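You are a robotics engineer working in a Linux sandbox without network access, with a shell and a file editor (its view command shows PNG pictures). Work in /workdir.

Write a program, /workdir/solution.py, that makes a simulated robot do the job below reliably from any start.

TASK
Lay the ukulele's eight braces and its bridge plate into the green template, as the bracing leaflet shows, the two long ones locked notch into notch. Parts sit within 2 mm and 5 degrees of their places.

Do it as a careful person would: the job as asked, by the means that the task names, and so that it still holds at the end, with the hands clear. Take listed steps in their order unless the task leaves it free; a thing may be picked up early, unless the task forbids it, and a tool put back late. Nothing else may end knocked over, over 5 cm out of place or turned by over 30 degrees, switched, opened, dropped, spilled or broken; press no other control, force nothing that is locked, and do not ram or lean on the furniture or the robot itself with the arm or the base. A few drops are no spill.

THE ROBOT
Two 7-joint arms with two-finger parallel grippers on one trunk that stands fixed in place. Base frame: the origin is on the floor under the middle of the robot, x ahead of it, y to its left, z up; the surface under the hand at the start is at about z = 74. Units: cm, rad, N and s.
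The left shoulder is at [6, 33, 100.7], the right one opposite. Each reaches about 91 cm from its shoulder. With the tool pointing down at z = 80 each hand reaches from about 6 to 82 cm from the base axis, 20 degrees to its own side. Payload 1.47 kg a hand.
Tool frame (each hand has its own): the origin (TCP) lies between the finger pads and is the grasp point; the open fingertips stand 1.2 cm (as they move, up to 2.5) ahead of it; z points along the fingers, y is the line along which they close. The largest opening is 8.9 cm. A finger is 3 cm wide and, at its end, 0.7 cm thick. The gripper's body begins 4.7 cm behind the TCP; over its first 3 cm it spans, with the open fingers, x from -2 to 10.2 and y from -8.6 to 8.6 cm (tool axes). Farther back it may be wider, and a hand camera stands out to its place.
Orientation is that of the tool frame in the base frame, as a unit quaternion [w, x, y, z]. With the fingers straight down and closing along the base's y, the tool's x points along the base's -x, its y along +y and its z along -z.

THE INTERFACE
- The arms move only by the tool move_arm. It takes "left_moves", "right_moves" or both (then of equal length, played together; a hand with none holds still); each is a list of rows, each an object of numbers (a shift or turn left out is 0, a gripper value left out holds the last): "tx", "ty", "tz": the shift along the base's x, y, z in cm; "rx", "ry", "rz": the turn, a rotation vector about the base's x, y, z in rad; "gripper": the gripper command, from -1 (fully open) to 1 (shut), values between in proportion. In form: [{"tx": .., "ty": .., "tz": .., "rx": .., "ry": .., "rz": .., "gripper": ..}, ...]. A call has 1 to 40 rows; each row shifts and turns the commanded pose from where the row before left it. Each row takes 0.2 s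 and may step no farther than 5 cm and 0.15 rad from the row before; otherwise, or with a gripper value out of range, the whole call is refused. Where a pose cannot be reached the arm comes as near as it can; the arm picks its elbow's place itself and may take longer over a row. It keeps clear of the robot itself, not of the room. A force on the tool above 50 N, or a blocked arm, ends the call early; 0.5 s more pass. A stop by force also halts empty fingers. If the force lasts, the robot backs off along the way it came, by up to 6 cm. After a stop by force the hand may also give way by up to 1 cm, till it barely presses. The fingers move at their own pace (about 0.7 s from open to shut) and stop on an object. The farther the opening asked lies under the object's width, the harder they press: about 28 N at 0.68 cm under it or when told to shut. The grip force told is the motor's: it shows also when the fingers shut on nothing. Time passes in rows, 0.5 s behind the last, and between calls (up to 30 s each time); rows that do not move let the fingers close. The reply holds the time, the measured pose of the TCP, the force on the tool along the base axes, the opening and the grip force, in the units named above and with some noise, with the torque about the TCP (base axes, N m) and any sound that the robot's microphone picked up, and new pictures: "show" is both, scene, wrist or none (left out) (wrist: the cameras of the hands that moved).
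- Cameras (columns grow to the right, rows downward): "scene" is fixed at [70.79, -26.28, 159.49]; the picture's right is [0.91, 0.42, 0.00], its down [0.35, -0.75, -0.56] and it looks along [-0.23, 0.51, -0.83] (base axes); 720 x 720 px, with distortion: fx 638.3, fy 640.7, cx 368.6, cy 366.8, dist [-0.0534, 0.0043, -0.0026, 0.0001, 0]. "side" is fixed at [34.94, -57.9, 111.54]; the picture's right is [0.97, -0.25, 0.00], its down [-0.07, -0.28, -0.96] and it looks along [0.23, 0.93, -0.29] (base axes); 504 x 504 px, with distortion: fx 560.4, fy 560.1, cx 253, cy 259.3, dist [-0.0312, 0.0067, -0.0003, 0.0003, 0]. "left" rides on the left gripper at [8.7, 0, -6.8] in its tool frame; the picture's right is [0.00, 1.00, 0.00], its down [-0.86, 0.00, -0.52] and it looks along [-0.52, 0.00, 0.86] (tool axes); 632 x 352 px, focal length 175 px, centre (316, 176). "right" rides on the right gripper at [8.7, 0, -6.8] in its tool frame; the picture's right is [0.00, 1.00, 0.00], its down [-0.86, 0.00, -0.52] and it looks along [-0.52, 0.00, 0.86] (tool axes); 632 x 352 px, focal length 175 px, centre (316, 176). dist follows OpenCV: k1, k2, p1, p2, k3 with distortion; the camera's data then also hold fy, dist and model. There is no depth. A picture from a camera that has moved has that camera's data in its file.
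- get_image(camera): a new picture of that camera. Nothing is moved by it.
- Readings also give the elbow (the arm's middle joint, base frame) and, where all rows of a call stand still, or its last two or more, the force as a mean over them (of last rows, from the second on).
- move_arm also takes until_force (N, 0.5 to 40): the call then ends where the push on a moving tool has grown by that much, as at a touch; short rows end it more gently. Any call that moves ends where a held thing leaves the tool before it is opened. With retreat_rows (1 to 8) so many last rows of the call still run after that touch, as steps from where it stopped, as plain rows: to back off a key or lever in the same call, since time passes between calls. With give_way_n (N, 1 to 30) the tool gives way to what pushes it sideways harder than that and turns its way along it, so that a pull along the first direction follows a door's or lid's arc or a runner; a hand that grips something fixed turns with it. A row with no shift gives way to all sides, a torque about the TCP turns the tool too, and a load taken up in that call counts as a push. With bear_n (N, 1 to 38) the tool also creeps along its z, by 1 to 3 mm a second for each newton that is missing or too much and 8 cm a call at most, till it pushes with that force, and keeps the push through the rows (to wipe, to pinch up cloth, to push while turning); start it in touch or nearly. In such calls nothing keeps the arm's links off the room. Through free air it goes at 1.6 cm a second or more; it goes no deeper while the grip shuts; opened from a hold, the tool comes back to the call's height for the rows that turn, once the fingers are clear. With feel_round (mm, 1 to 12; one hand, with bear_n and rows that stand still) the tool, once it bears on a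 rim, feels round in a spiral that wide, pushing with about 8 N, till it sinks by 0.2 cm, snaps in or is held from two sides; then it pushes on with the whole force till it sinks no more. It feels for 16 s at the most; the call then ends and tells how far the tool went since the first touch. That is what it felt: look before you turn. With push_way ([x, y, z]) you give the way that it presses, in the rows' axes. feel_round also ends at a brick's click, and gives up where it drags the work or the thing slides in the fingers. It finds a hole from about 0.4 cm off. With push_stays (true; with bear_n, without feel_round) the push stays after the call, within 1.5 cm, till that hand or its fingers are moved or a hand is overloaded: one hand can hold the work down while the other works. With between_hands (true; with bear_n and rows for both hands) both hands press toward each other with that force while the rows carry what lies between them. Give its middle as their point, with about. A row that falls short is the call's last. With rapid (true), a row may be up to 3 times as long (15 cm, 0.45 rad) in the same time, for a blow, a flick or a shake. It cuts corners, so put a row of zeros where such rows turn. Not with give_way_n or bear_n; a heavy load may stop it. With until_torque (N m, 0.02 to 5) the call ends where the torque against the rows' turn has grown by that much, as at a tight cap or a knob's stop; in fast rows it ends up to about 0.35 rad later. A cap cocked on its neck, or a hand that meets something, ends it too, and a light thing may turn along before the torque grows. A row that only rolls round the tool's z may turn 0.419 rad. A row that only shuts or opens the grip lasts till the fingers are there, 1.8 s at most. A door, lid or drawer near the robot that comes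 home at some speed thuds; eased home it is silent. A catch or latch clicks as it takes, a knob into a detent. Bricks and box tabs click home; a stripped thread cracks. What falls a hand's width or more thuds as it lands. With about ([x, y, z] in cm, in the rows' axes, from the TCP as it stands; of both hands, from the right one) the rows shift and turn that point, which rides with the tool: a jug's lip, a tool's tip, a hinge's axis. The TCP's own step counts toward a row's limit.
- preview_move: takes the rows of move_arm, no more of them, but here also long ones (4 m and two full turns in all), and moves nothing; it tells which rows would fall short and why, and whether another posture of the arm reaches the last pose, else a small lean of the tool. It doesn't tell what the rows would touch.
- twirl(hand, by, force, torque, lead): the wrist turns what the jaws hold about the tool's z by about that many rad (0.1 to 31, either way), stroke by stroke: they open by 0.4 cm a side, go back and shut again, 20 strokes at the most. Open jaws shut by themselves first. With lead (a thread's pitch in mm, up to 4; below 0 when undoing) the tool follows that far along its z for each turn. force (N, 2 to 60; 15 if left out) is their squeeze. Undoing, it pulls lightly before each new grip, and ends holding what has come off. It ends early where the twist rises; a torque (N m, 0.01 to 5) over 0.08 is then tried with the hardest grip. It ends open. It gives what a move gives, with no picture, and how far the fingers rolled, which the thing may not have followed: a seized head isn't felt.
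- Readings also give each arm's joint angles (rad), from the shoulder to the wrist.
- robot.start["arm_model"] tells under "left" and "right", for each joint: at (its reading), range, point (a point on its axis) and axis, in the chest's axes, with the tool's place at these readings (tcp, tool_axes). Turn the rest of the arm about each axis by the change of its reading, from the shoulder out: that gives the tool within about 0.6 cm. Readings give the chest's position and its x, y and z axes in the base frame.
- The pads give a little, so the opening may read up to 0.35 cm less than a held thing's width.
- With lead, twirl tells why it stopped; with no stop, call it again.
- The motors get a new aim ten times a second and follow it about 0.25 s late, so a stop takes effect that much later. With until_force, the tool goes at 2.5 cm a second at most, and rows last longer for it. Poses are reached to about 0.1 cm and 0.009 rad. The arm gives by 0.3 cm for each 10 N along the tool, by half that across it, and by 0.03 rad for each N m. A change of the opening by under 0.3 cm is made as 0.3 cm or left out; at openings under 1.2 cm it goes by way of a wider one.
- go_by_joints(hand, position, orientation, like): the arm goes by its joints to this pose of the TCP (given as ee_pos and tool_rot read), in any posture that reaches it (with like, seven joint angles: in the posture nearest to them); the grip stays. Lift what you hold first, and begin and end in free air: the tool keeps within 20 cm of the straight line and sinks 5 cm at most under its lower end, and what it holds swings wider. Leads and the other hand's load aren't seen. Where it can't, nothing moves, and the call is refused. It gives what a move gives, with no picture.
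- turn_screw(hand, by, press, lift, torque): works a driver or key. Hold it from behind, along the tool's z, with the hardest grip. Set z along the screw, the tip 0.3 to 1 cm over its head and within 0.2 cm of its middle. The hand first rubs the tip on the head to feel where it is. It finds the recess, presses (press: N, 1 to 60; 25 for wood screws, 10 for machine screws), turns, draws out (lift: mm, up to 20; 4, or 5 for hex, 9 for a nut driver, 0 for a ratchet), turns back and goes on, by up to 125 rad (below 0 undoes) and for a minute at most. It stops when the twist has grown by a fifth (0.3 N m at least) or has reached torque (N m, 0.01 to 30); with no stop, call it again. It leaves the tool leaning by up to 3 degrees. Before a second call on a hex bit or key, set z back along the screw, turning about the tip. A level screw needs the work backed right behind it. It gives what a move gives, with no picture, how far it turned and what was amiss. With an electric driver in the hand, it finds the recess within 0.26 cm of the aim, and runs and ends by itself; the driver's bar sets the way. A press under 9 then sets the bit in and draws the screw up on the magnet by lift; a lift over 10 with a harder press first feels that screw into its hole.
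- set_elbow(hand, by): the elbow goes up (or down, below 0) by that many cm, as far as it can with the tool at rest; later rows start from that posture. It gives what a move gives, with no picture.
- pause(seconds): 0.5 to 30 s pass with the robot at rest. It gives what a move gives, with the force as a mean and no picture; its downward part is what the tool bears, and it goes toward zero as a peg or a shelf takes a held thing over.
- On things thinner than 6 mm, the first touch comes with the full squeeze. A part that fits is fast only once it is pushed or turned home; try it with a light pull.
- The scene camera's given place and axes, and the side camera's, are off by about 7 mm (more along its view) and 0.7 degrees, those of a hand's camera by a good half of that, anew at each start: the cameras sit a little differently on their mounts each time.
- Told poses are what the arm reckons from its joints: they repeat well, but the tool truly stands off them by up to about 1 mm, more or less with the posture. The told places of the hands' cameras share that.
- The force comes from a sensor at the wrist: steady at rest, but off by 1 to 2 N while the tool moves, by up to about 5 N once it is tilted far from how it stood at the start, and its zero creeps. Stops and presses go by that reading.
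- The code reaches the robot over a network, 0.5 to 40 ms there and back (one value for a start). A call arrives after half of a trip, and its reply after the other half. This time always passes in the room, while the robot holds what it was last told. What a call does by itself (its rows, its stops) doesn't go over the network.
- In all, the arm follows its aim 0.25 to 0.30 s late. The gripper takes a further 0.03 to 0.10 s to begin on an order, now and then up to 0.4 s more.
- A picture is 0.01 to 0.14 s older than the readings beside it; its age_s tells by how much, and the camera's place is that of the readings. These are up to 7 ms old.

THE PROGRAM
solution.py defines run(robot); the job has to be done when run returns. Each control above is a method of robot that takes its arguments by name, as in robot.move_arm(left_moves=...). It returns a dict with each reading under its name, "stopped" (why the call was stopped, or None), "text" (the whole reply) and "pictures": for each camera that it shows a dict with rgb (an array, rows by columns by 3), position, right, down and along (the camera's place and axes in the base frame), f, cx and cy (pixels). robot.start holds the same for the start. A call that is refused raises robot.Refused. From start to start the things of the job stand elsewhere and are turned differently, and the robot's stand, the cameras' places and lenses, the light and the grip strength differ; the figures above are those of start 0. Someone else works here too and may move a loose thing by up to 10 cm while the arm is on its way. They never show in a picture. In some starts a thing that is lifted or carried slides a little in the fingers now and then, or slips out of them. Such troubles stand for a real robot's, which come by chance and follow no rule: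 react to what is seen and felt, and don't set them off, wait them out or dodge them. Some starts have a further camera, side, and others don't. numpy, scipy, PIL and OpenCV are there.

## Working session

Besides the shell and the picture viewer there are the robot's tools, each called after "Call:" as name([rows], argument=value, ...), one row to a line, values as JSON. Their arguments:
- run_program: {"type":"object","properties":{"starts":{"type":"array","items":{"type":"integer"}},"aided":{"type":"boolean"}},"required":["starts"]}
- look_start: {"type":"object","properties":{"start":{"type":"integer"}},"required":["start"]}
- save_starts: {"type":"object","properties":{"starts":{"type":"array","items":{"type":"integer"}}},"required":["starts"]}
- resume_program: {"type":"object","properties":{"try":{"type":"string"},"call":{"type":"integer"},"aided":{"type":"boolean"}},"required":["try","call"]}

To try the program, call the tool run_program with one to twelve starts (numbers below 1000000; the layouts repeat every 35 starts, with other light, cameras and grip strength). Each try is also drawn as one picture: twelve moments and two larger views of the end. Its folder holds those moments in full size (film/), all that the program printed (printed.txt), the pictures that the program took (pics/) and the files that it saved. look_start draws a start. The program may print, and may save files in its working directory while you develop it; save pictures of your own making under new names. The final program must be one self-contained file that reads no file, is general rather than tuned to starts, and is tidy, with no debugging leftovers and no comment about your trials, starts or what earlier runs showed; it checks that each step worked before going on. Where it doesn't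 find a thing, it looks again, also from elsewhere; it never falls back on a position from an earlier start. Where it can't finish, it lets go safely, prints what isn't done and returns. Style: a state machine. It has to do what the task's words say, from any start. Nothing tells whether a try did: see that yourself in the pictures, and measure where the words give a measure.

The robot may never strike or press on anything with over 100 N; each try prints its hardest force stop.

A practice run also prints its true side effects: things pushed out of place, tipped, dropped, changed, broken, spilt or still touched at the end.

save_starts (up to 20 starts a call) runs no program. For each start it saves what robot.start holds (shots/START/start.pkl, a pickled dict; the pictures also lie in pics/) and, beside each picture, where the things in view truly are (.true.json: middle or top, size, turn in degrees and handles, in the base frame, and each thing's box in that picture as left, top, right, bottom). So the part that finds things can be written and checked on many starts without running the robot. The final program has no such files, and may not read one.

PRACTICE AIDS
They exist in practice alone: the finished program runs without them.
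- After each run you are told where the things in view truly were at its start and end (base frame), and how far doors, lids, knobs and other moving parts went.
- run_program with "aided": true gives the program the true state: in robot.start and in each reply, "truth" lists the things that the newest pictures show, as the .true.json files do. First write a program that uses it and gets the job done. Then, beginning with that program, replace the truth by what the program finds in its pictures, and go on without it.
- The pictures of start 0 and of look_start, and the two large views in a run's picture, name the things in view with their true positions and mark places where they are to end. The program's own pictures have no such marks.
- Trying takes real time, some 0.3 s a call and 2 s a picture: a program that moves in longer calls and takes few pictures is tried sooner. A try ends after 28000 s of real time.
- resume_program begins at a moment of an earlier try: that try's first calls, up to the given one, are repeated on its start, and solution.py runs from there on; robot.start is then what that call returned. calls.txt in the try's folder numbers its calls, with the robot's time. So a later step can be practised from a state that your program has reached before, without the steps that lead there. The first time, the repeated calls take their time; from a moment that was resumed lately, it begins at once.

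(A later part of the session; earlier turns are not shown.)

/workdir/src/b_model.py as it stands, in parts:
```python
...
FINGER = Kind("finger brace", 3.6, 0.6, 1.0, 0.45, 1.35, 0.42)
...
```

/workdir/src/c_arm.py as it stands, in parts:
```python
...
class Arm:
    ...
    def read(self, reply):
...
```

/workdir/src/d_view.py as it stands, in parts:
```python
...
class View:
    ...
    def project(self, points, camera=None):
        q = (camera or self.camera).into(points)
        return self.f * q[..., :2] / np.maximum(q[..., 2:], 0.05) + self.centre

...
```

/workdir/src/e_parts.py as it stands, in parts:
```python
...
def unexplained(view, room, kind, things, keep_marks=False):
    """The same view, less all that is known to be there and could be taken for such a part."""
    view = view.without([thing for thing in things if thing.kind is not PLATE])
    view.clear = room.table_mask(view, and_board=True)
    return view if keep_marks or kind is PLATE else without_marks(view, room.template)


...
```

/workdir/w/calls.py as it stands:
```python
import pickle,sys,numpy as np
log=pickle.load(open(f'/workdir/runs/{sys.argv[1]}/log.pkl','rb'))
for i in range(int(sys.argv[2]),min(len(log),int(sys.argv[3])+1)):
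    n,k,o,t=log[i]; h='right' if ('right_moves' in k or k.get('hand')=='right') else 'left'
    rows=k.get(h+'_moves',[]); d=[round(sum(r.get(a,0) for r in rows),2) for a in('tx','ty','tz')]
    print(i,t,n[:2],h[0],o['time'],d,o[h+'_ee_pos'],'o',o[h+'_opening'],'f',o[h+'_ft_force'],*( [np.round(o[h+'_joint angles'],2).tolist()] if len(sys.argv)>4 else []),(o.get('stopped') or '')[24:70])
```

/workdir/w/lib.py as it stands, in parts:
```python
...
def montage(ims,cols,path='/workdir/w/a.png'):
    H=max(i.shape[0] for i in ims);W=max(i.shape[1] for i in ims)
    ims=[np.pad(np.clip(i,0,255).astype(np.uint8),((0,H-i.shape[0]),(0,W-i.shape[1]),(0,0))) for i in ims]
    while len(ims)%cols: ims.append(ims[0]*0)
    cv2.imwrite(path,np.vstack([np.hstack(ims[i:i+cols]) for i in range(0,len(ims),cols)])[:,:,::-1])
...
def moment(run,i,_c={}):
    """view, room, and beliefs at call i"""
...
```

Call:
run_program(starts=[64,65,66,67,68,69,70,71,72,73,74,75], aided=true)

```text
start 64: the program ran to its end; ended at 488 s after 263 calls; force stops 0; side effects: none; picture: runs/032_start64/film.png
truly, at the start (base frame, cm): lower cross brace middle [60.0, 60.0, 74.7], turned -175.0 degrees; upper cross brace middle [61.4, 55.5, 74.7], turned 1.0 degrees; transverse bar middle [64.9, 51.5, 74.8], turned 3.0 degrees; neck brace middle [66.5, 47.4, 74.4], turned -12.0 degrees; long tone bar middle [41.3, -1.0, 74.6], turned 88.0 degrees; short tone bar middle [61.5, -0.1, 74.6], turned -80.0 degrees; finger brace middle [55.4, 3.4, 74.5], turned -104.0 degrees; finger brace middle [52.5, -3.3, 74.5], turned -103.0 degrees; bridge plate middle [70.7, -6.9, 75.0], turned -20.0 degrees; white plug middle [52.0, -18.4, 74.5], turned 90.0 degrees; white plug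 middle [52.0, -22.6, 74.5], turned 90.0 degrees; plate rest middle [70.7, -6.9, 74.4], turned -110.0 degrees; white lead middle [62.0, -20.4, 74.2]; yellow plug middle [48.9, -31.9, 74.5], turned 0.0 degrees
truly, at the end (base frame, cm): lower cross brace middle [63.4, 24.3, 76.6], turned -45.0 degrees; upper cross brace middle [60.6, 24.2, 76.6], turned -135.0 degrees; transverse bar middle [62.1, 36.8, 76.6], turned 0.0 degrees; neck brace middle [62.1, 39.5, 76.2], turned 0.0 degrees; long tone bar middle [61.7, 14.8, 76.5], turned 166.0 degrees; short tone bar middle [61.5, 11.4, 76.4], turned -14.0 degrees; finger brace middle [69.4, 21.9, 76.4], turned 45.0 degrees; finger brace middle [54.6, 21.9, 76.4], turned -45.0 degrees; bridge plate middle [62.1, 19.9, 76.1], turned -90.0 degrees; yellow lead middle [51.1, -41.0, 74.2]; yellow plug middle [48.9, -31.9, 74.5], turned 0.0 degrees; yellow plug middle [53.1, -31.9, 74.5], turned 0.0 degrees; white plug middle [52.0, -22.6, 74.5], turned 90.0 degrees; white plug middle [52.0, -18.4, 74.5], turned 90.0 degrees; bracing leaflet middle [86.6, 23.5, 87.3], turned -92.0 degrees; white lead middle [62.0, -20.4, 74.2]

start 65: the program ran to its end; ended at 579 s after 283 calls; force stops 0; side effects: none; picture: runs/032_start65/film.png
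truly, at the start (base frame, cm): lower cross brace middle [60.8, 64.7, 74.7], turned -10.0 degrees; upper cross brace middle [73.1, 60.3, 74.7], turned 0.0 degrees; transverse bar middle [55.8, 57.5, 74.8], turned -3.0 degrees; neck brace middle [67.6, 50.4, 74.4], turned -14.0 degrees; long tone bar middle [76.9, 18.3, 74.6], turned -90.0 degrees; short tone bar middle [58.4, 4.6, 74.6], turned -61.0 degrees; finger brace middle [51.2, 2.9, 74.5], turned 18.0 degrees; finger brace middle [62.7, -8.3, 74.5], turned 16.0 degrees; bridge plate middle [73.5, 1.4, 75.0], turned -29.0 degrees; white plug middle [52.0, -13.4, 74.5], turned 90.0 degrees; white plug middle [52.0, -17.6, 74.5], turned 90.0 degrees; white lead middle [62.0, -15.5, 74.2]; plate rest middle [73.5, 1.4, 74.4], turned -119.0 degrees; yellow plug middle [48.9, -27.0, 74.5], turned 0.0 degrees; yellow plug middle [53.1, -27.0, 74.5], turned 0.0 degrees
truly, at the end (base frame, cm): lower cross brace middle [63.4, 29.3, 76.6], turned -45.0 degrees; upper cross brace middle [60.5, 29.2, 76.6], turned -135.0 degrees; transverse bar middle [62.0, 41.7, 76.6], turned 0.0 degrees; neck brace middle [62.1, 44.4, 76.2], turned 0.0 degrees; long tone bar middle [61.7, 19.7, 76.5], turned -14.0 degrees; short tone bar middle [61.5, 16.3, 76.4], turned -14.0 degrees; finger brace middle [69.4, 26.8, 76.4], turned -135.0 degrees; finger brace middle [54.6, 26.9, 76.4], turned 135.0 degrees; bridge plate middle [62.0, 24.9, 76.1], turned -90.0 degrees; yellow lead middle [51.0, -36.0, 74.2]; yellow plug middle [48.9, -27.0, 74.5], turned 0.0 degrees; yellow plug middle [53.1, -27.0, 74.5], turned 0.0 degrees; white plug middle [52.0, -17.6, 74.5], turned 90.0 degrees; bracing leaflet middle [88.4, 29.5, 87.3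], turned -90.0 degrees; white plug middle [52.0, -13.4, 74.5], turned 90.0 degrees; white lead middle [62.0, -15.5, 74.2]

start 66: the program ran to its end; ended at 541 s after 286 calls; force stops 0; side effects: none; picture: runs/032_start66/film.png
truly, at the start (base frame, cm): lower cross brace middle [64.6, 60.4, 74.7], turned -1.0 degrees; upper cross brace middle [58.8, 54.0, 74.7], turned -2.0 degrees; transverse bar middle [53.6, 45.9, 74.8], turned 17.0 degrees; neck brace middle [41.5, 31.3, 74.4], turned -72.0 degrees; long tone bar middle [39.1, 18.3, 74.6], turned -33.0 degrees; short tone bar middle [69.2, -8.0, 74.6], turned -179.0 degrees; finger brace middle [78.7, -4.0, 74.5], turned -171.0 degrees; finger brace middle [43.5, -5.1, 74.5], turned 33.0 degrees; bridge plate middle [60.0, -0.8, 75.0], turned 12.0 degrees; plate rest middle [60.0, -0.8, 74.4], turned -78.0 degrees; white plug middle [52.0, -18.4, 74.5], turned 90.0 degrees; white plug middle [52.0, -22.6, 74.5], turned 90.0 degrees; white lead middle [62.0, -20.4, 74.2]; yellow plug middle [48.9, -31.9, 74.5], turned 0.0 degrees
truly, at the end (base frame, cm): lower cross brace middle [63.4, 24.2, 76.6], turned -45.0 degrees; upper cross brace middle [60.6, 24.2, 76.6], turned -135.0 degrees; transverse bar middle [62.0, 36.8, 76.6], turned 0.0 degrees; neck brace middle [62.1, 39.4, 76.2], turned 0.0 degrees; long tone bar middle [61.7, 14.7, 76.5], turned -14.0 degrees; short tone bar middle [61.5, 11.3, 76.4], turned 166.0 degrees; finger brace middle [54.6, 21.9, 76.4], turned -45.0 degrees; finger brace middle [69.4, 21.9, 76.4], turned -135.0 degrees; bridge plate middle [61.9, 19.9, 76.1], turned -90.0 degrees; yellow lead middle [51.1, -41.0, 74.2]; yellow plug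 middle [48.9, -31.9, 74.5], turned 0.0 degrees; yellow plug middle [53.1, -31.9, 74.5], turned 0.0 degrees; white plug middle [52.0, -22.6, 74.5], turned 90.0 degrees; white plug middle [52.0, -18.4, 74.5], turned 90.0 degrees; bracing leaflet middle [87.8, 26.3, 87.3], turned -90.0 degrees; white lead middle [62.0, -20.4, 74.2]

start 67: the program ran to its end; ended at 510 s after 261 calls; force stops 0; side effects: none; picture: runs/032_start67/film.png
truly, at the start (base frame, cm): lower cross brace middle [60.6, 63.7, 74.7], turned 8.0 degrees; upper cross brace middle [64.9, 59.7, 74.7], turned 2.0 degrees; transverse bar middle [51.0, 52.3, 74.8], turned -23.0 degrees; neck brace middle [47.1, 22.4, 74.4], turned -88.0 degrees; long tone bar middle [49.4, -4.4, 74.6], turned -7.0 degrees; short tone bar middle [52.5, 7.4, 74.6], turned 24.0 degrees; finger brace middle [61.9, -2.1, 74.5], turned 1.0 degrees; finger brace middle [53.3, 1.3, 74.5], turned -81.0 degrees; bridge plate middle [71.4, 0.6, 75.0], turned -5.0 degrees; white plug middle [52.0, -13.4, 74.5], turned 90.0 degrees; white plug middle [52.0, -17.6, 74.5], turned 90.0 degrees; white lead middle [62.0, -15.5, 74.2]; plate rest middle [71.4, 0.6, 74.4], turned -95.0 degrees; yellow plug middle [53.1, -27.0, 74.5], turned 0.0 degrees; yellow plug middle [48.9, -27.0, 74.5], turned 0.0 degrees
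truly, at the end (base frame, cm): lower cross brace middle [63.4, 29.2, 76.6], turned -45.0 degrees; upper cross brace middle [60.6, 29.2, 76.6], turned -135.0 degrees; transverse bar middle [62.0, 41.7, 76.6], turned 0.0 degrees; neck brace middle [62.1, 44.4, 76.2], turned 0.0 degrees; long tone bar middle [61.7, 19.7, 76.5], turned -14.0 degrees; short tone bar middle [61.5, 16.3, 76.4], turned 165.0 degrees; finger brace middle [54.6, 26.9, 76.4], turned -46.0 degrees; finger brace middle [69.4, 26.9, 76.4], turned 45.0 degrees; bridge plate middle [62.0, 24.9, 76.1], turned -90.0 degrees; yellow lead middle [51.0, -36.0, 74.2]; yellow plug middle [48.9, -27.0, 74.5], turned 0.0 degrees; yellow plug middle [53.1, -27.0, 74.5], turned 0.0 degrees; white plug middle [52.0, -17.6, 74.5], turned 90.0 degrees; bracing leaflet middle [87.4, 29.3, 87.3], turned -91.0 degrees; white plug middle [52.0, -13.4, 74.5], turned 90.0 degrees; white lead middle [62.0, -15.5, 74.2]

start 68: the program ran to its end; ended at 443 s after 243 calls; force stops 0; side effects: none; picture: runs/032_start68/film.png
truly, at the start (base frame, cm): lower cross brace middle [55.2, 64.6, 74.7], turned -1.0 degrees; upper cross brace middle [60.2, 59.5, 74.7], turned 5.0 degrees; transverse bar middle [48.6, 55.4, 74.8], turned 0.0 degrees; neck brace middle [65.4, 52.2, 74.4], turned 144.0 degrees; long tone bar middle [56.1, -8.9, 74.6], turned -17.0 degrees; short tone bar middle [39.2, 22.9, 74.6], turned -64.0 degrees; finger brace middle [45.1, 11.2, 74.5], turned 123.0 degrees; finger brace middle [67.4, 4.8, 74.5], turned -96.0 degrees; bridge plate middle [60.4, 4.4, 75.0], turned -6.0 degrees; plate rest middle [60.4, 4.4, 74.4], turned -96.0 degrees; white plug middle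 [52.0, -13.4, 74.5], turned 90.0 degrees; white lead middle [62.0, -15.5, 74.2]; white plug middle [52.0, -17.6, 74.5], turned 90.0 degrees; yellow plug middle [53.1, -27.0, 74.5], turned 0.0 degrees; yellow plug middle [48.9, -27.0, 74.5], turned 0.0 degrees; yellow lead middle [51.0, -36.0, 74.2]
truly, at the end (base frame, cm): lower cross brace middle [63.4, 29.2, 76.6], turned -45.0 degrees; upper cross brace middle [60.6, 29.2, 76.6], turned -135.0 degrees; transverse bar middle [62.1, 41.7, 76.6], turned 0.0 degrees; neck brace middle [62.1, 44.4, 76.2], turned -180.0 degrees; long tone bar middle [61.7, 19.7, 76.5], turned -14.0 degrees; short tone bar middle [61.5, 16.3, 76.4], turned -14.0 degrees; finger brace middle [69.5, 26.9, 76.4], turned -135.0 degrees; finger brace middle [54.6, 26.9, 76.4], turned -45.0 degrees; bridge plate middle [62.1, 24.9, 76.1], turned -90.0 degrees; yellow lead middle [51.0, -36.0, 74.2]; yellow plug middle [48.9, -27.0, 74.5], turned 0.0 degrees; yellow plug middle [53.1, -27.0, 74.5], turned 0.0 degrees; bracing leaflet middle [86.7, 33.8, 87.3], turned -87.0 degrees; white plug middle [52.0, -17.6, 74.5], turned 90.0 degrees; white plug middle [52.0, -13.4, 74.5], turned 90.0 degrees; white lead middle [62.0, -15.5, 74.2]

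start 69: the program ran to its end; ended at 487 s after 260 calls; force stops 0; side effects: none; picture: runs/032_start69/film.png
truly, at the start (base frame, cm): lower cross brace middle [47.6, 58.1, 74.7], turned -179.0 degrees; upper cross brace middle [55.8, 54.2, 74.7], turned -2.0 degrees; transverse bar middle [60.5, 50.3, 74.8], turned -178.0 degrees; neck brace middle [60.1, 46.4, 74.4], turned 8.0 degrees; long tone bar middle [53.2, 2.6, 74.6], turned -11.0 degrees; short tone bar middle [69.7, 3.6, 74.6], turned -13.0 degrees; finger brace middle [70.3, -14.3, 74.5], turned -32.0 degrees; finger brace middle [39.7, -2.9, 74.5], turned 158.0 degrees; bridge plate middle [63.1, -7.3, 75.0], turned 8.0 degrees; white plug middle [52.0, -18.4, 74.5], turned 90.0 degrees; plate rest middle [63.1, -7.3, 74.4], turned -82.0 degrees; white plug middle [52.0, -22.6, 74.5], turned 90.0 degrees; white lead middle [62.0, -20.4, 74.2]; yellow plug middle [48.9, -31.9, 74.5], turned 0.0 degrees; yellow plug middle [53.1, -31.9, 74.5], turned 0.0 degrees; yellow lead middle [51.1, -41.0, 74.2]
truly, at the end (base frame, cm): lower cross brace middle [63.4, 24.2, 76.6], turned -45.0 degrees; upper cross brace middle [60.6, 24.2, 76.6], turned -135.0 degrees; transverse bar middle [62.1, 36.8, 76.6], turned 180.0 degrees; neck brace middle [62.1, 39.4, 76.2], turned 0.0 degrees; long tone bar middle [61.7, 14.7, 76.5], turned -14.0 degrees; short tone bar middle [61.5, 11.3, 76.4], turned -14.0 degrees; finger brace middle [54.6, 21.9, 76.4], turned -45.0 degrees; finger brace middle [69.4, 21.8, 76.4], turned -135.0 degrees; bridge plate middle [62.0, 19.9, 76.1], turned -90.0 degrees; yellow lead middle [51.1, -41.0, 74.2]; yellow plug middle [48.9, -31.9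, 74.5], turned 0.0 degrees; yellow plug middle [53.1, -31.9, 74.5], turned 0.0 degrees; white plug middle [52.0, -22.6, 74.5], turned 90.0 degrees; white plug middle [52.0, -18.4, 74.5], turned 90.0 degrees; bracing leaflet middle [88.1, 22.1, 87.3], turned -90.0 degrees; white lead middle [62.0, -20.4, 74.2]

start 70: the program ran to its end; ended at 469 s after 253 calls; force stops 0; side effects: none; picture: runs/032_start70/film.png
truly, at the start (base frame, cm): lower cross brace middle [50.7, 55.6, 74.7], turned 7.0 degrees; upper cross brace middle [69.0, 45.0, 74.7], turned -3.0 degrees; transverse bar middle [60.4, 49.0, 74.8], turned 0.0 degrees; neck brace middle [40.0, 49.5, 74.4], turned -17.0 degrees; long tone bar middle [55.4, -1.1, 74.6], turned -124.0 degrees; short tone bar middle [38.3, 18.7, 74.6], turned 118.0 degrees; finger brace middle [62.7, -5.4, 74.5], turned 99.0 degrees; finger brace middle [63.7, 1.9, 74.5], turned 72.0 degrees; bridge plate middle [68.6, -4.2, 75.0], turned 2.0 degrees; white plug middle [52.0, -18.4, 74.5], turned 90.0 degrees; white plug middle [52.0, -22.6, 74.5], turned 90.0 degrees; plate rest middle [68.6, -4.2, 74.4], turned -88.0 degrees; white lead middle [62.0, -20.4, 74.2]; yellow plug middle [48.9, -31.9, 74.5], turned 0.0 degrees; yellow plug middle [53.1, -31.9, 74.5], turned 0.0 degrees
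truly, at the end (base frame, cm): lower cross brace middle [63.4, 24.2, 76.6], turned -45.0 degrees; upper cross brace middle [60.6, 24.2, 76.6], turned -135.0 degrees; transverse bar middle [62.1, 36.7, 76.6], turned 0.0 degrees; neck brace middle [62.1, 39.4, 76.2], turned 0.0 degrees; long tone bar middle [61.7, 14.7, 76.5], turned -14.0 degrees; short tone bar middle [61.5, 11.3, 76.4], turned 166.0 degrees; finger brace middle [54.6, 21.8, 76.4], turned 135.0 degrees; finger brace middle [69.4, 21.8, 76.4], turned -135.0 degrees; bridge plate middle [62.0, 19.9, 76.1], turned -90.0 degrees; yellow lead middle [51.1, -41.0, 74.2]; yellow plug middle [48.9, -31.9, 74.5], turned 0.0 degrees; yellow plug middle [53.1, -31.9, 74.5], turned 0.0 degrees; white plug middle [52.0, -22.6, 74.5], turned 90.0 degrees; white plug middle [52.0, -18.4, 74.5], turned 90.0 degrees; bracing leaflet middle [86.8, 21.2, 87.3], turned -88.0 degrees; white lead middle [62.0, -20.4, 74.2]

start 71: the program ran to its end; ended at 962 s after 481 calls; force stops 0; side effects: none; picture: runs/032_start71/film.png
truly, at the start (base frame, cm): lower cross brace middle [66.9, 58.4, 74.7], turned 2.0 degrees; upper cross brace middle [60.4, 55.1, 74.7], turned 3.0 degrees; transverse bar middle [56.6, 51.8, 74.8], turned -3.0 degrees; neck brace middle [61.5, 47.5, 74.4], turned -9.0 degrees; long tone bar middle [74.4, -10.1, 74.6], turned 85.0 degrees; short tone bar middle [36.6, 5.1, 74.6], turned -138.0 degrees; finger brace middle [36.3, 17.3, 74.5], turned 21.0 degrees; finger brace middle [47.0, -8.8, 74.5], turned 41.0 degrees; bridge plate middle [57.3, -6.6, 75.0], turned -1.0 degrees; plate rest middle [57.3, -6.6, 74.4], turned -91.0 degrees; white plug middle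 [52.0, -18.4, 74.5], turned 90.0 degrees; white plug middle [52.0, -22.6, 74.5], turned 90.0 degrees; white lead middle [62.0, -20.4, 74.2]; yellow plug middle [48.9, -31.9, 74.5], turned 0.0 degrees; yellow plug middle [53.1, -31.9, 74.5], turned 0.0 degrees
truly, at the end (base frame, cm): lower cross brace middle [63.4, 24.2, 76.6], turned -45.0 degrees; upper cross brace middle [60.6, 24.2, 76.6], turned -135.0 degrees; transverse bar middle [62.1, 36.7, 76.6], turned 0.0 degrees; neck brace middle [62.1, 39.5, 76.2], turned 0.0 degrees; long tone bar middle [61.7, 14.7, 76.5], turned 166.0 degrees; short tone bar middle [61.4, 11.3, 76.4], turned -14.0 degrees; finger brace middle [54.6, 21.9, 76.4], turned 135.0 degrees; finger brace middle [69.4, 21.9, 76.4], turned -135.0 degrees; bridge plate middle [62.0, 19.9, 76.1], turned -90.0 degrees; yellow lead middle [51.1, -41.0, 74.2]; yellow plug middle [48.9, -31.9, 74.5], turned 0.0 degrees; yellow plug middle [53.1, -31.9, 74.5], turned 0.0 degrees; white plug middle [52.0, -22.6, 74.5], turned 90.0 degrees; white plug middle [52.0, -18.4, 74.5], turned 90.0 degrees; bracing leaflet middle [87.2, 25.7, 87.3], turned -88.0 degrees; white lead middle [62.0, -20.4, 74.2]

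start 72: the program ran to its end; ended at 576 s after 288 calls; force stops 0; side effects: none; picture: runs/032_start72/film.png
truly, at the start (base frame, cm): lower cross brace middle [67.2, 58.9, 74.7], turned 8.0 degrees; upper cross brace middle [52.4, 55.0, 74.7], turned 0.0 degrees; transverse bar middle [60.4, 50.7, 74.8], turned 3.0 degrees; neck brace middle [50.6, 45.6, 74.4], turned 11.0 degrees; long tone bar middle [48.4, -0.4, 74.6], turned -9.0 degrees; short tone bar middle [55.9, -6.2, 74.6], turned -167.0 degrees; finger brace middle [57.5, 4.6, 74.5], turned 12.0 degrees; finger brace middle [73.6, -14.8, 74.5], turned 53.0 degrees; bridge plate middle [68.4, -0.5, 75.0], turned -2.0 degrees; white plug middle [52.0, -18.4, 74.5], turned 90.0 degrees; plate rest middle [68.4, -0.5, 74.4], turned -92.0 degrees; white plug middle [52.0, -22.6, 74.5], turned 90.0 degrees; white lead middle [62.0, -20.5, 74.2]
truly, at the end (base frame, cm): lower cross brace middle [63.4, 24.2, 76.6], turned -45.0 degrees; upper cross brace middle [60.6, 24.2, 76.6], turned -135.0 degrees; transverse bar middle [62.0, 36.7, 76.6], turned 0.0 degrees; neck brace middle [61.9, 39.4, 76.2], turned 0.0 degrees; long tone bar middle [61.7, 14.7, 76.5], turned -14.0 degrees; short tone bar middle [61.5, 11.3, 76.4], turned -14.0 degrees; finger brace middle [69.5, 21.9, 76.4], turned -135.0 degrees; finger brace middle [54.6, 21.8, 76.4], turned 135.0 degrees; bridge plate middle [61.9, 19.9, 76.1], turned -90.0 degrees; yellow lead middle [51.0, -41.0, 74.2]; yellow plug middle [48.9, -32.0, 74.5], turned 0.0 degrees; yellow plug middle [53.1, -32.0, 74.5], turned 0.0 degrees; white plug middle [52.0, -22.6, 74.5], turned 90.0 degrees; white plug middle [52.0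, -18.4, 74.5], turned 90.0 degrees; bracing leaflet middle [86.6, 24.9, 87.3], turned -88.0 degrees; white lead middle [62.0, -20.5, 74.2]

start 73: the program ran to its end; ended at 498 s after 263 calls; force stops 0; side effects: none; picture: runs/032_start73/film.png
truly, at the start (base frame, cm): lower cross brace middle [60.7, 57.1, 74.7], turned -2.0 degrees; upper cross brace middle [59.8, 53.9, 74.7], turned 3.0 degrees; transverse bar middle [59.0, 47.1, 74.8], turned -5.0 degrees; neck brace middle [59.5, 61.0, 74.4], turned 1.0 degrees; long tone bar middle [38.6, 8.3, 74.6], turned -92.0 degrees; short tone bar middle [70.6, 1.4, 74.6], turned 130.0 degrees; finger brace middle [53.0, 1.1, 74.5], turned 106.0 degrees; finger brace middle [60.2, 2.4, 74.5], turned 99.0 degrees; bridge plate middle [64.5, -9.1, 75.0], turned 0.0 degrees; white plug middle [52.0, -18.4, 74.5], turned 90.0 degrees; plate rest middle [64.5, -9.1, 74.4], turned -90.0 degrees; white plug middle [52.0, -22.6, 74.5], turned 90.0 degrees; white lead middle [62.0, -20.5, 74.2]
truly, at the end (base frame, cm): lower cross brace middle [63.4, 24.2, 76.6], turned -45.0 degrees; upper cross brace middle [60.6, 24.2, 76.6], turned -135.0 degrees; transverse bar middle [62.0, 36.7, 76.6], turned 0.0 degrees; neck brace middle [62.1, 39.4, 76.2], turned 0.0 degrees; long tone bar middle [61.7, 14.7, 76.5], turned -14.0 degrees; short tone bar middle [61.5, 11.3, 76.4], turned 166.0 degrees; finger brace middle [69.4, 21.8, 76.4], turned -135.0 degrees; finger brace middle [54.6, 21.8, 76.4], turned 135.0 degrees; bridge plate middle [62.0, 19.9, 76.1], turned -90.0 degrees; yellow lead middle [51.0, -41.0, 74.2]; yellow plug middle [48.9, -32.0, 74.5], turned 0.0 degrees; yellow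 plug middle [53.1, -32.0, 74.5], turned 0.0 degrees; white plug middle [52.0, -22.6, 74.5], turned 90.0 degrees; white plug middle [52.0, -18.4, 74.5], turned 90.0 degrees; bracing leaflet middle [87.8, 24.8, 87.3], turned -91.0 degrees; white lead middle [62.0, -20.5, 74.2]

start 74: the program ran to its end; ended at 496 s after 268 calls; force stops 0; side effects: none; picture: runs/032_start74/film.png
truly, at the start (base frame, cm): lower cross brace middle [57.7, 60.1, 74.7], turned 0.0 degrees; upper cross brace middle [60.3, 54.1, 74.7], turned 0.0 degrees; transverse bar middle [62.2, 50.0, 74.8], turned -2.0 degrees; neck brace middle [54.4, 45.9, 74.4], turned 0.0 degrees; long tone bar middle [50.9, 1.1, 74.6], turned -20.0 degrees; short tone bar middle [44.4, 20.7, 74.6], turned 100.0 degrees; finger brace middle [63.9, -2.2, 74.5], turned 67.0 degrees; finger brace middle [52.3, -9.4, 74.5], turned -100.0 degrees; bridge plate middle [71.3, -2.8, 75.0], turned -8.0 degrees; white plug middle [52.0, -18.4, 74.5], turned 90.0 degrees; white plug middle [52.0, -22.6, 74.5], turned 90.0 degrees; plate rest middle [71.3, -2.8, 74.4], turned -98.0 degrees; white lead middle [62.0, -20.5, 74.2]; yellow plug middle [48.9, -32.0, 74.5], turned 0.0 degrees
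truly, at the end (base frame, cm): lower cross brace middle [63.4, 24.2, 76.6], turned -45.0 degrees; upper cross brace middle [60.6, 24.2, 76.6], turned -135.0 degrees; transverse bar middle [62.1, 36.7, 76.6], turned 0.0 degrees; neck brace middle [62.1, 39.4, 76.2], turned 0.0 degrees; long tone bar middle [61.7, 14.7, 76.5], turned -14.0 degrees; short tone bar middle [61.4, 11.3, 76.4], turned 166.0 degrees; finger brace middle [54.6, 21.9, 76.4], turned 135.0 degrees; finger brace middle [69.4, 21.8, 76.4], turned 45.0 degrees; bridge plate middle [62.0, 19.9, 76.1], turned -90.0 degrees; yellow lead middle [51.0, -41.0, 74.2]; yellow plug middle [48.9, -32.0, 74.5], turned 0.0 degrees; yellow plug middle [53.1, -32.0, 74.5], turned 0.0 degrees; white plug middle [52.0, -22.6, 74.5], turned 90.0 degrees; white plug middle [52.0, -18.4, 74.5], turned 90.0 degrees; bracing leaflet middle [86.5, 19.0, 87.3], turned -89.0 degrees; white lead middle [62.0, -20.5, 74.2]

start 75: the program ran to its end; ended at 480 s after 270 calls; force stops 0; side effects: none; picture: runs/032_start75/film.png
truly, at the start (base frame, cm): lower cross brace middle [68.6, 59.4, 74.7], turned -10.0 degrees; upper cross brace middle [62.9, 53.9, 74.7], turned 1.0 degrees; transverse bar middle [61.0, 50.6, 74.8], turned 0.0 degrees; neck brace middle [67.5, 46.4, 74.4], turned -17.0 degrees; long tone bar middle [38.3, 11.6, 74.6], turned -3.0 degrees; short tone bar middle [34.8, -6.0, 74.6], turned 156.0 degrees; finger brace middle [54.5, -2.2, 74.5], turned -68.0 degrees; finger brace middle [53.3, -8.3, 74.5], turned -25.0 degrees; bridge plate middle [72.9, -5.8, 75.0], turned 31.0 degrees; white plug middle [52.0, -18.4, 74.5], turned 90.0 degrees; white plug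 middle [52.0, -22.6, 74.5], turned 90.0 degrees; white lead middle [62.0, -20.5, 74.2]; plate rest middle [72.9, -5.8, 74.4], turned -59.0 degrees; yellow plug middle [48.9, -32.0, 74.5], turned 0.0 degrees; yellow plug middle [53.1, -32.0, 74.5], turned 0.0 degrees
truly, at the end (base frame, cm): lower cross brace middle [63.4, 24.3, 76.6], turned -45.0 degrees; upper cross brace middle [60.5, 24.2, 76.6], turned -135.0 degrees; transverse bar middle [62.1, 36.7, 76.6], turned 0.0 degrees; neck brace middle [62.1, 39.4, 76.2], turned 0.0 degrees; long tone bar middle [61.7, 14.7, 76.5], turned -14.0 degrees; short tone bar middle [61.5, 11.3, 76.4], turned 166.0 degrees; finger brace middle [69.4, 21.8, 76.4], turned 45.0 degrees; finger brace middle [54.6, 21.9, 76.4], turned -45.0 degrees; bridge plate middle [62.1, 19.9, 76.1], turned -91.0 degrees; yellow lead middle [51.0, -41.0, 74.2]; yellow plug middle [48.9, -32.0, 74.5], turned 0.0 degrees; yellow plug middle [53.1, -32.0, 74.5], turned 0.0 degrees; white plug middle [52.0, -22.6, 74.5], turned 90.0 degrees; white plug middle [52.0, -18.4, 74.5], turned 90.0 degrees; bracing leaflet middle [87.7, 24.0, 87.3], turned -91.0 degrees; white lead middle [62.0, -20.5, 74.2]
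```

```bash
cd /workdir; python3 w/sum.py 032 40 | cut -c1-330
```

```text
== 032_start64 ALL SEATED
<set_> ok ok ok ok  <set_> ok ok ok ok ok iiiiiiiii
== 032_start65 ALL SEATED
SEEN lower cr -0.3 -0.1 -0.1 yaw0 tilt 0; ok A..R -0.03 0.06 0.52 F-1,-3,3 | W-0.18 ok ok ok down [ 0.05 -0.   -0.21]  <set_> ok 
> 153 drag long tone  N8.9 n7.0 n7.3 n7.5 DRAG [-0. -6.  0.] [ 0.3 -5.7 -0. ] [0.22 3.21 7.5 ]
> 165 drag long tone  N7.7 n-0.8 DRAG [-0.7 -1.9  0. ] [-0.2 -0.9 -0.1] [ 0.1 -0.7 -0.8]
NOT ARRIVED [76.05  8.8  82.39] (array([75.84398655,  8.92293812, 81.57389528]), np.float64(4.711302086769361), (np.float64(-0.17453292519943295), np.float64(0.0))) le
 <set_> ok ok ok SEEN finger b -0.3 0.0 -0.1 yaw-0 tilt 0; ok iiiiiiiii
== 032_start66 ALL SEATED
<set_> ok ok ok ok off [-0. -0.] 0.69 ok ok  <set_> ok ok  <set_> ok iiiiiiiii
== 032_start67 ALL SEATED
ok ok 
> 81 drag neck brace N9.4 n6.0 n6.0 DRAG [-2.6  1.4  0. ] [-2.4  1.2 -0. ] [ 2.03 -1.07  6.02]
ok off [0.  0.2] 0.01 
> 109 examine transverse POSTURES 0.99 0.38 0.54 0.44 PROP 0.08 0.97 TRUE [55.5, 55.2, 74.8] -25.0 0 F 
ok down [ 0.04  0.03 -0.28]  <set_> ok ok ok ok ok iiiiiiiii
== 032_start68 ALL SEATED
<set_> ok ok ok ok ok ok ok ok ok iiiiiiiii
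== 032_start69 ALL SEATED
ok down [0.07 0.08 0.3 ]  <miss> 
> 61 examine upper cros POSTURES 0.97 0.43 0.55 0.42 PROP 0.15 0.99 TRUE [55.8, 54.2, 74.7] -2.0 0 F 
ok ok 
> 115 examine transverse POSTURES 1.00 0.48 0.45 0.37 PROP -0.01 0.99 TRUE [57.9, 51.6, 74.8] -178.0 0 F F 
ok ok ok ok ok off [ 0.1 -0.5] 1.0 SEEN finger b -0.1 0.3 -0.0 yaw-1 tilt 0;  <set_> STOP 229 set_aside row 1 (right hand): the held thing left the tool
 <drop> 
> 231 examine finger bra POSTURES 1.00 0.71 0.71 0.82 PROP 0.38 0.83 TRUE [53.7, -9.7, 74.5] -32.0 0 TRUE [69.4, 21.8, 76.4] -135.0 0 F 
ok iiiiiiiii
== 032_start70 ALL SEATED
ok ok ok ok  <set_> ok ok ok ok ok iiiiiiiii
== 032_start71 ALL SEATED
ok ok ok ok ok  <set_> aside [ 0.05 -0.02  0.24] ok ok  <set_> STOP 233 align row 32 (left hand): the held thing left the tool
 <drop> 
> 235 examine finger bra TRUE [70.1, 22.0, 76.6] -146.0 65 TRUE [47.0, -8.8, 74.5] 41.0 0 F 
PRESS 0.02
SEEN finger b -0.4 0.6 0.1 yaw-12 tilt 90; down [ 0.06 -0.03  0.85]  <miss> 
> 250 examine finger bra TRUE [70.2, 22.0, 76.5] -147.0 90 TRUE [47.0, -8.8, 74.5] 41.0 0 F 
A -0.57 -0.11 1.17 F0,-1,0 | 
> 266 withdraw finger bra  <set_> PRESS 0.04
PRESS 0.01
ok 
> 301 search None 
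> 320 examine finger bra TRUE [71.3, 20.3, 76.5] -146.0 90 TRUE [69.4, 21.9, 76.4] -135.0 0 
> 325 search None 
> 345 examine finger bra TRUE [71.3, 20.3, 76.5] -146.0 90 TRUE [69.4, 21.9, 76.4] -135.0 0 
> 349 search None 
> 367 examine finger bra TRUE [71.3, 20.3, 76.5] -146.0 90 TRUE [69.4, 21.9, 76.4] -135.0 0 
> 375 search None 
> 394 examine finger bra TRUE [71.3, 20.3, 76.5] -146.0 90 TRUE [69.4, 21.9, 76.4] -135.0 0 FOUND stray lying [71.3 20.3 76.5] -145 3 1.0 
SEEN finger b 0.0 0.0 0.0 yaw-1 tilt 90;  <set_> 
> 410 examine finger bra POSTURES 0.76 1.00 0.39 0.73 PROP 0.01 1.00 TRUE [51.1, -0.2, 74.3] -146.0 90 TRUE [69.4, 21.9, 76.4] -135.0 0 FOUND  lying [51.2 -0.1 74.3] -146 0 1.0 
PRESS -0.01
PRESS -0.01
SEEN finger b 0.0 0.0 -0.0 yaw-0 tilt 90; 
> 429 hand_over finger bra MET True 0.61 [ 0.65 -1.45 -0.14]  <set_> 
> 444 examine finger bra POSTURES 1.00 0.71 0.70 0.70 PROP 0.11 1.00 TRUE [42.0, 2.9, 74.5] -180.0 0 TRUE [69.4, 21.9, 76.4] -135.0 0 F 
ok iiiiiiiii
== 032_start72 ALL SEATED
SEEN lower cr 0.4 -0.1 0.0 yaw-0 tilt 0; ok ok ok ok off [0.1 0.2] 0.64 ok ok ok  <set_> ok down [0.04 0.06 0.2 ]  <set_> ok iiiiiiiii
== 032_start73 ALL SEATED
ok ok 
> 89 drag neck brace N8.6 n7.5 n7.1 DRAG [-1.9 -3.5  0. ] [-1.7 -3.4 -0.1] [1.13 2.82 7.13]
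ok ok  <set_> ok ok ok ok ok iiiiiiiii
== 032_start74 ALL SEATED
<set_> ok A..R 0.06 -0.03 0.51 F-1,0,3 | W+0.18 ok ok ok down [-0.    0.03 -0.29]  <set_> ok ok ok ok ok iiiiiiiii
== 032_start75 ALL SEATED
SEEN lower cr -0.3 -0.0 -0.1 yaw0 tilt 0; ok ok ok ok off [0.2 0. ] 0.54 down [-0.1   0.06 -0.33]  <set_> ok ok ok WRONG WIDTH 0.0
 <miss> 
> 215 examine finger bra POSTURES 1.00 0.77 0.68 0.72 PROP 0.11 1.00 TRUE [45.2, -2.0, 74.5] -69.0 0 TRUE [53.3, -8.3, 74.5] -25.0 0 F F 
ok ok iiiiiiiii
```

```bash
cd /workdir; cat w/q3.py w/t3.py w/lib.py; python3 w/calls.py 032_start71 232 254 | cut -c1-200;  python3 w/calls.py 032_start71 318 326 | cut -c1-200
```

```text
exec(open('/workdir/w/lib.py').read())
run=sys.argv[1]; ims=[]
for i in map(int,sys.argv[2:]):
    m=moment(run,i); v=m.view; print(i,m.log[i][3],m.part and (m.part.kind.name,m.part.middle,np.degrees(m.part.frame.yaw)),[(p.kind.name[:6],p.middle.round(1).tolist()) for p in m.loose])
    if v is None: continue
    im=cv2.resize(np.clip(v.rgb*1.2*(.6+.4*m.room.table_mask(v)[...,None]),0,255).astype(np.uint8),None,fx=1.5,fy=1.5)
    for p in m.loose:
        for a in outline(v,p,False)[1]: cv2.circle(im,tuple(((a+.5)*1.5).astype(int)),0,(255,0,0),-1)
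    ims.append(im)
montage(ims,1 if len(ims)<3 else 2)
# find_stray on recorded 'lost' views
exec(open('/workdir/w/lib.py').read())
import builtins
print=lambda *a,**k: None
for run in sorted(os.path.basename(d) for p in sys.argv[1:] for d in glob.glob('/workdir/runs/'+p)):
    I=shots(run,'lost')+shots(run,'examine'); groups=[]
    for i in I:
        if groups and i-groups[-1][-1]<6 and len(groups[-1])<3: groups[-1].append(i)
        else: groups.append([i])
    for g in groups:
        if len(g)<2 or (os.environ.get("K") and not moment(run,g[-1]).slot.kind.name.startswith(os.environ["K"])): continue
        ms=[moment(run,i) for i in g]; m=ms[-1]; k=by_outline(m.slot.kind)
        b=next(moment(run,j).part for j in range(g[0],0,-1) if moment(run,j).part)
        T=[t for x in ms for t in x.reply.get('truth',[]) if t['name']==m.slot.kind.name]
        t=min(T,key=lambda t:np.linalg.norm(b.middle-t['centre'])) if T else None
        things=m.loose+list(m.laid.values())+[m.rest]*bool(m.rest); t0=time.time()
        f=find_stray([x.view for x in ms],m.room,k,b.middle,things)
        builtins.print(run,g[0],k.name[:8],t and (t['centre'],t['yaw'],t['tilt']),'=>',f and (f.middle.round(1).tolist(),round(np.degrees(f.frame.yaw)),'inv' if f.kind.inverted else 'side' if f.kind.toppled else 'up',f.stray,round(f.certainty(1),2)),'%.0fs'%(time.time()-t0))
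import sys,time,pickle,glob,os
sys.path.insert(0,'/workdir/w')
exec(''.join(open(f).read() for f in sorted(glob.glob('/workdir/src/[a-k]_*.py')) if not f.endswith('dev_log.py')))
np.set_printoptions(linewidth=200,precision=3,suppress=True)
class Rb: pass
def load(run):
    log=pickle.load(open(f'/workdir/runs/{run}/log.pkl','rb'))
    r=Rb(); r.start=log[0][2]; return log,{'left':Arm(r,'left'),'right':Arm(r,'right')}
def views(log,arms,tags=None):
    out=[]
    for i,(n,k,o,tag) in enumerate(log):
        for h in o.get('pictures',{}):
            if h in arms and (tags is None or tag in tags):
                arms[h].read(o); v=View(arms[h]); v.tag=tag; v.index=i; v.truth=o.get('truth'); out.append(v)
    return out
def montage(ims,cols,path='/workdir/w/a.png'):
    H=max(i.shape[0] for i in ims);W=max(i.shape[1] for i in ims)
    ims=[np.pad(np.clip(i,0,255).astype(np.uint8),((0,H-i.shape[0]),(0,W-i.shape[1]),(0,0))) for i in ims]
    while len(ims)%cols: ims.append(ims[0]*0)
    cv2.imwrite(path,np.vstack([np.hstack(ims[i:i+cols]) for i in range(0,len(ims),cols)])[:,:,::-1])
KN={k.name:k for k in (LOWER,UPPER,NECK,TRANSVERSE,PLATE,LONG_TONE,SHORT_TONE,FINGER,REST)}
KN.update({k+n:postures(v)[i] for k,v in list(KN.items()) if v is not PLATE for i,n in((1,' lying'),(2,' inverted'))})
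def moment(run,i,_c={}):
    """view, room, and beliefs at call i"""
    if run not in _c: _c.clear(); _c[run]=(load(run),pickle.load(open(f'/workdir/runs/{run}/snap.pkl','rb')))
    (log,A),S=_c[run]; s=S[i]; m=Rb(); pt=lambda p: p and Part(KN[p[0]],Frame(*p[1]))
    for h,a in A.items(): a.camera_error,a.white_balance=S[max(S)]['cam'][h]; a.read(log[i][2])
    hs=[h for h in log[i][2].get('pictures',{}) if h in A]; m.view=View(A[hs[0]]) if hs else None
    e=S[max(S)]; m.room=Room(Frame(*e['template']),e['room'][0],Frame(*e['room'][1])); m.part,m.held=pt(s['part']),pt(s['held'])
    m.seat=s['seat'] and Frame(*s['seat']); m.slot=None if s['slot'] is None else SLOTS[s['slot']]; m.loose=[pt(p) for p in s['loose']]; m.laid={SLOTS[k]:pt(p) for k,p in s['laid'].items()}; m.rest=pt(s.get('rest')); m.reply=log[i][2]; m.log=log
    return m
def shots(run,tag):
    log=pickle.load(open(f'/workdir/runs/{run}/log.pkl','rb')); return [i for i,l in enumerate(log) if l[3]==tag and any(h in l[2].get('pictures',{}) for h in('left','right'))]
def draw(v,parts,k=3,pad=25,gain=1.2):
    im=cv2.resize(np.clip(v.rgb*gain*(.6+.4*v.clear[...,None]),0,255).astype(np.uint8),None,fx=k,fy=k,interpolation=cv2.INTER_CUBIC); Q=[]
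    for p,c in zip(parts,[(255,0,0),(0,80,255),(255,0,255)]*9):
        q=outline(v,p,p.kind is not PLATE)[1]; Q.append(q)
        for a in q: cv2.circle(im,tuple(((a+.5)*k).astype(int)),0,c,-1)
    Q=np.vstack(Q); lo=np.clip(Q.min(0)-pad,0,None); hi=Q.max(0)+pad
    return im[int(lo[1]*k):int(hi[1]*k),int(lo[0]*k):int(hi[0]*k)]
232 align go l 456.7 [0, 0, 0] [39.2, 17.82, 82.03] o 0.61 f [-0.7, 0.0, -0.6] 
233 align mo l 463.5 [30.31, 4.26, -0.0] [69.44, 21.99, 82.05] o 0.0 f [-0.6, 0.0, -0.4] hand): the held thing left the tool; the comma
234 dropped mo l 464.7 [0, 0, 0] [69.44, 21.99, 82.05] o 1.79 f [-0.7, -0.1, -0.5] 
235 dropped mo l 465.6 [0.0, -0.01, 4.5] [69.38, 21.95, 86.52] o 1.79 f [-0.8, 0.2, -1.0] 
236 examine mo l 466.8 [0, 0, 0] [69.39, 21.96, 86.53] o 0.0 f [-0.6, 0.1, -0.7] 
237 examine mo l 467.8 [0.0, 0.0, 4.41] [69.43, 21.96, 90.97] o 0.0 f [-0.6, 0.0, -0.8] 
238 examine go l 469.2 [0, 0, 0] [69.42, 22.01, 90.92] o 0.0 f [-0.6, -0.2, -0.8] 
239 examine mo l 470.8 [-6.17, -6.15, 0.0] [63.18, 15.86, 90.96] o 0.0 f [-0.6, 0.0, -0.4] 
240 examine mo l 472.7 [4.98, -4.56, -6.0] [68.27, 11.26, 84.98] o 0.0 f [-0.5, 0.2, -0.2] 
241 examine mo l 474.9 [-9.55, 9.54, 0.0] [58.68, 20.84, 84.96] o 0.0 f [-0.4, -0.1, -0.3] 
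242 press mo l 479.4 [10.77, 1.24, -3.45] [69.42, 22.05, 81.5] o 0.0 f [-0.5, 0.1, -0.2] 
243 press mo l 480.6 [0.0, 0.0, -1.5] [69.48, 22.04, 80.02] o 0.0 f [-0.6, 0.0, 0.0] 
244 press mo l 483.1 [0.0, 0.0, -1.3] [69.48, 22.03, 79.33] o 0.0 f [-0.3, 0.0, 0.9] hand): the force on the tool changed by as muc
245 press mo l 484.1 [0.0, 0.0, 4.5] [69.43, 22.1, 83.71] o 0.0 f [-0.7, 0.1, -0.7] 
246 approach mo l 485.9 [-0.0, 0.0, -0.8] [69.47, 22.09, 83.02] o 1.98 f [-0.7, -0.2, -0.2] 
247 take mo l 487.1 [0.0, 0.0, -2.1] [69.44, 22.03, 80.89] o 1.98 f [-0.7, 0.1, -0.4] 
248 take mo l 488.2 [0.0, 0.0, -1.4] [69.43, 22.04, 79.44] o 1.98 f [-0.7, 0.2, -0.3] 
249 take mo l 489.7 [0.0, 0.0, -1.2] [69.54, 22.02, 79.38] o 1.98 f [-0.5, 0.0, 0.9] and): the force on the tool changed by as much
250 missed mo l 490.7 [0.0, 0.0, 3.65] [69.43, 22.04, 82.94] o 1.98 f [-0.5, 0.0, -0.6] 
251 examine mo l 491.9 [0, 0, 0] [69.45, 22.03, 82.98] o 0.0 f [-0.4, -0.1, -0.5] 
252 examine mo l 493.9 [-6.15, -6.15, 7.57] [63.26, 15.91, 90.6] o 0.0 f [-0.7, 0.0, -0.3] 
253 examine mo l 495.8 [4.99, -4.56, -6.0] [68.32, 11.29, 84.6] o 0.0 f [-0.7, 0.1, -0.5] 
254 examine mo l 498.0 [-9.55, 9.53, 0.0] [58.71, 20.93, 84.61] o 0.0 f [-0.5, 0.0, -0.2] 
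318 search go r 626.4 [0, 0, 0] [42.0, -42.0, 95.03] o 0.0 f [0.0, 0.0, 0.0] 
319 search mo r 629.9 [28.55, 35.83, -7.11] [70.53, -6.13, 87.94] o 0.0 f [0.2, -0.3, 0.1] 
320 search mo r 633.4 [-18.5, -1.85, 1.0] [52.08, -7.98, 88.9] o 0.0 f [0.4, -0.6, 0.1] 
321 examine mo r 634.5 [0.0, 0.0, 0.0] [52.09, -7.97, 88.9] o 0.0 f [0.5, -0.6, 0.1] 
322 examine go r 635.3 [0, 0, 0] [52.09, -7.98, 88.9] o 0.0 f [0.5, -0.7, 0.0] 
323 examine mo r 637.5 [20.2, 8.05, -0.21] [72.3, 0.06, 88.68] o 0.0 f [0.3, -0.5, -0.3] 
324 examine mo r 640.5 [-8.34, 12.93, -6.0] [63.87, 13.04, 82.64] o 0.0 f [0.1, -0.1, -0.3] 
325 examine mo r 642.7 [5.0, -14.74, 2.02] [68.85, -1.79, 84.71] o 0.0 f [0.1, 0.2, -0.6] 
326 search mo r 649.2 [-26.9, -40.22, 10.3] [42.03, -41.95, 95.0] o 0.0 f [0.1, -0.3, -0.3] 
```

```bash
cd /workdir; cat > /tmp/v.py <<'E'
exec(open('/workdir/w/lib.py').read())
run='032_start71'; ims=[]
for i,c in [(239,(70.1,22,76.6)),(240,(70.1,22,76.6)),(241,(70.1,22,76.6)),(252,(70.2,22,76.5)),(253,(70.2,22,76.5)),(254,(70.2,22,76.5)),(323,(71.3,20.3,76.5)),(324,(71.3,20.3,76.5)),(325,(71.3,20.3,76.5))]:
    m=moment(run,i); v=m.view
    q=v.project(np.array(c)).astype(int)
    u=unexplained(v,m.room,FINGER,list(m.laid.values()))
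    im=np.clip(v.rgb*1.2*(.6+.4*u.clear[...,None]),0,255).astype(np.uint8)
    im=np.pad(im,((50,50),(50,50),(0,0)))[q[1]:q[1]+100,q[0]:q[0]+100]
    ims.append(cv2.resize(im,None,fx=4,fy=4,interpolation=cv2.INTER_CUBIC))
montage(ims,3)
E
python3 /tmp/v.py
```

```text
Traceback (most recent call last):
  File "/tmp/v.py", line 9, in <module>
    ims.append(cv2.resize(im,None,fx=4,fy=4,interpolation=cv2.INTER_CUBIC))
               ~~~~~~~~~~^^^^^^^^^^^^^^^^^^^^^^^^^^^^^^^^^^^^^^^^^^^^^^^^^
cv2.error: OpenCV(4.12.0) /io/opencv/modules/imgproc/src/resize.cpp:4208: error: (-215:Assertion failed) !ssize.empty() in function 'resize'
```

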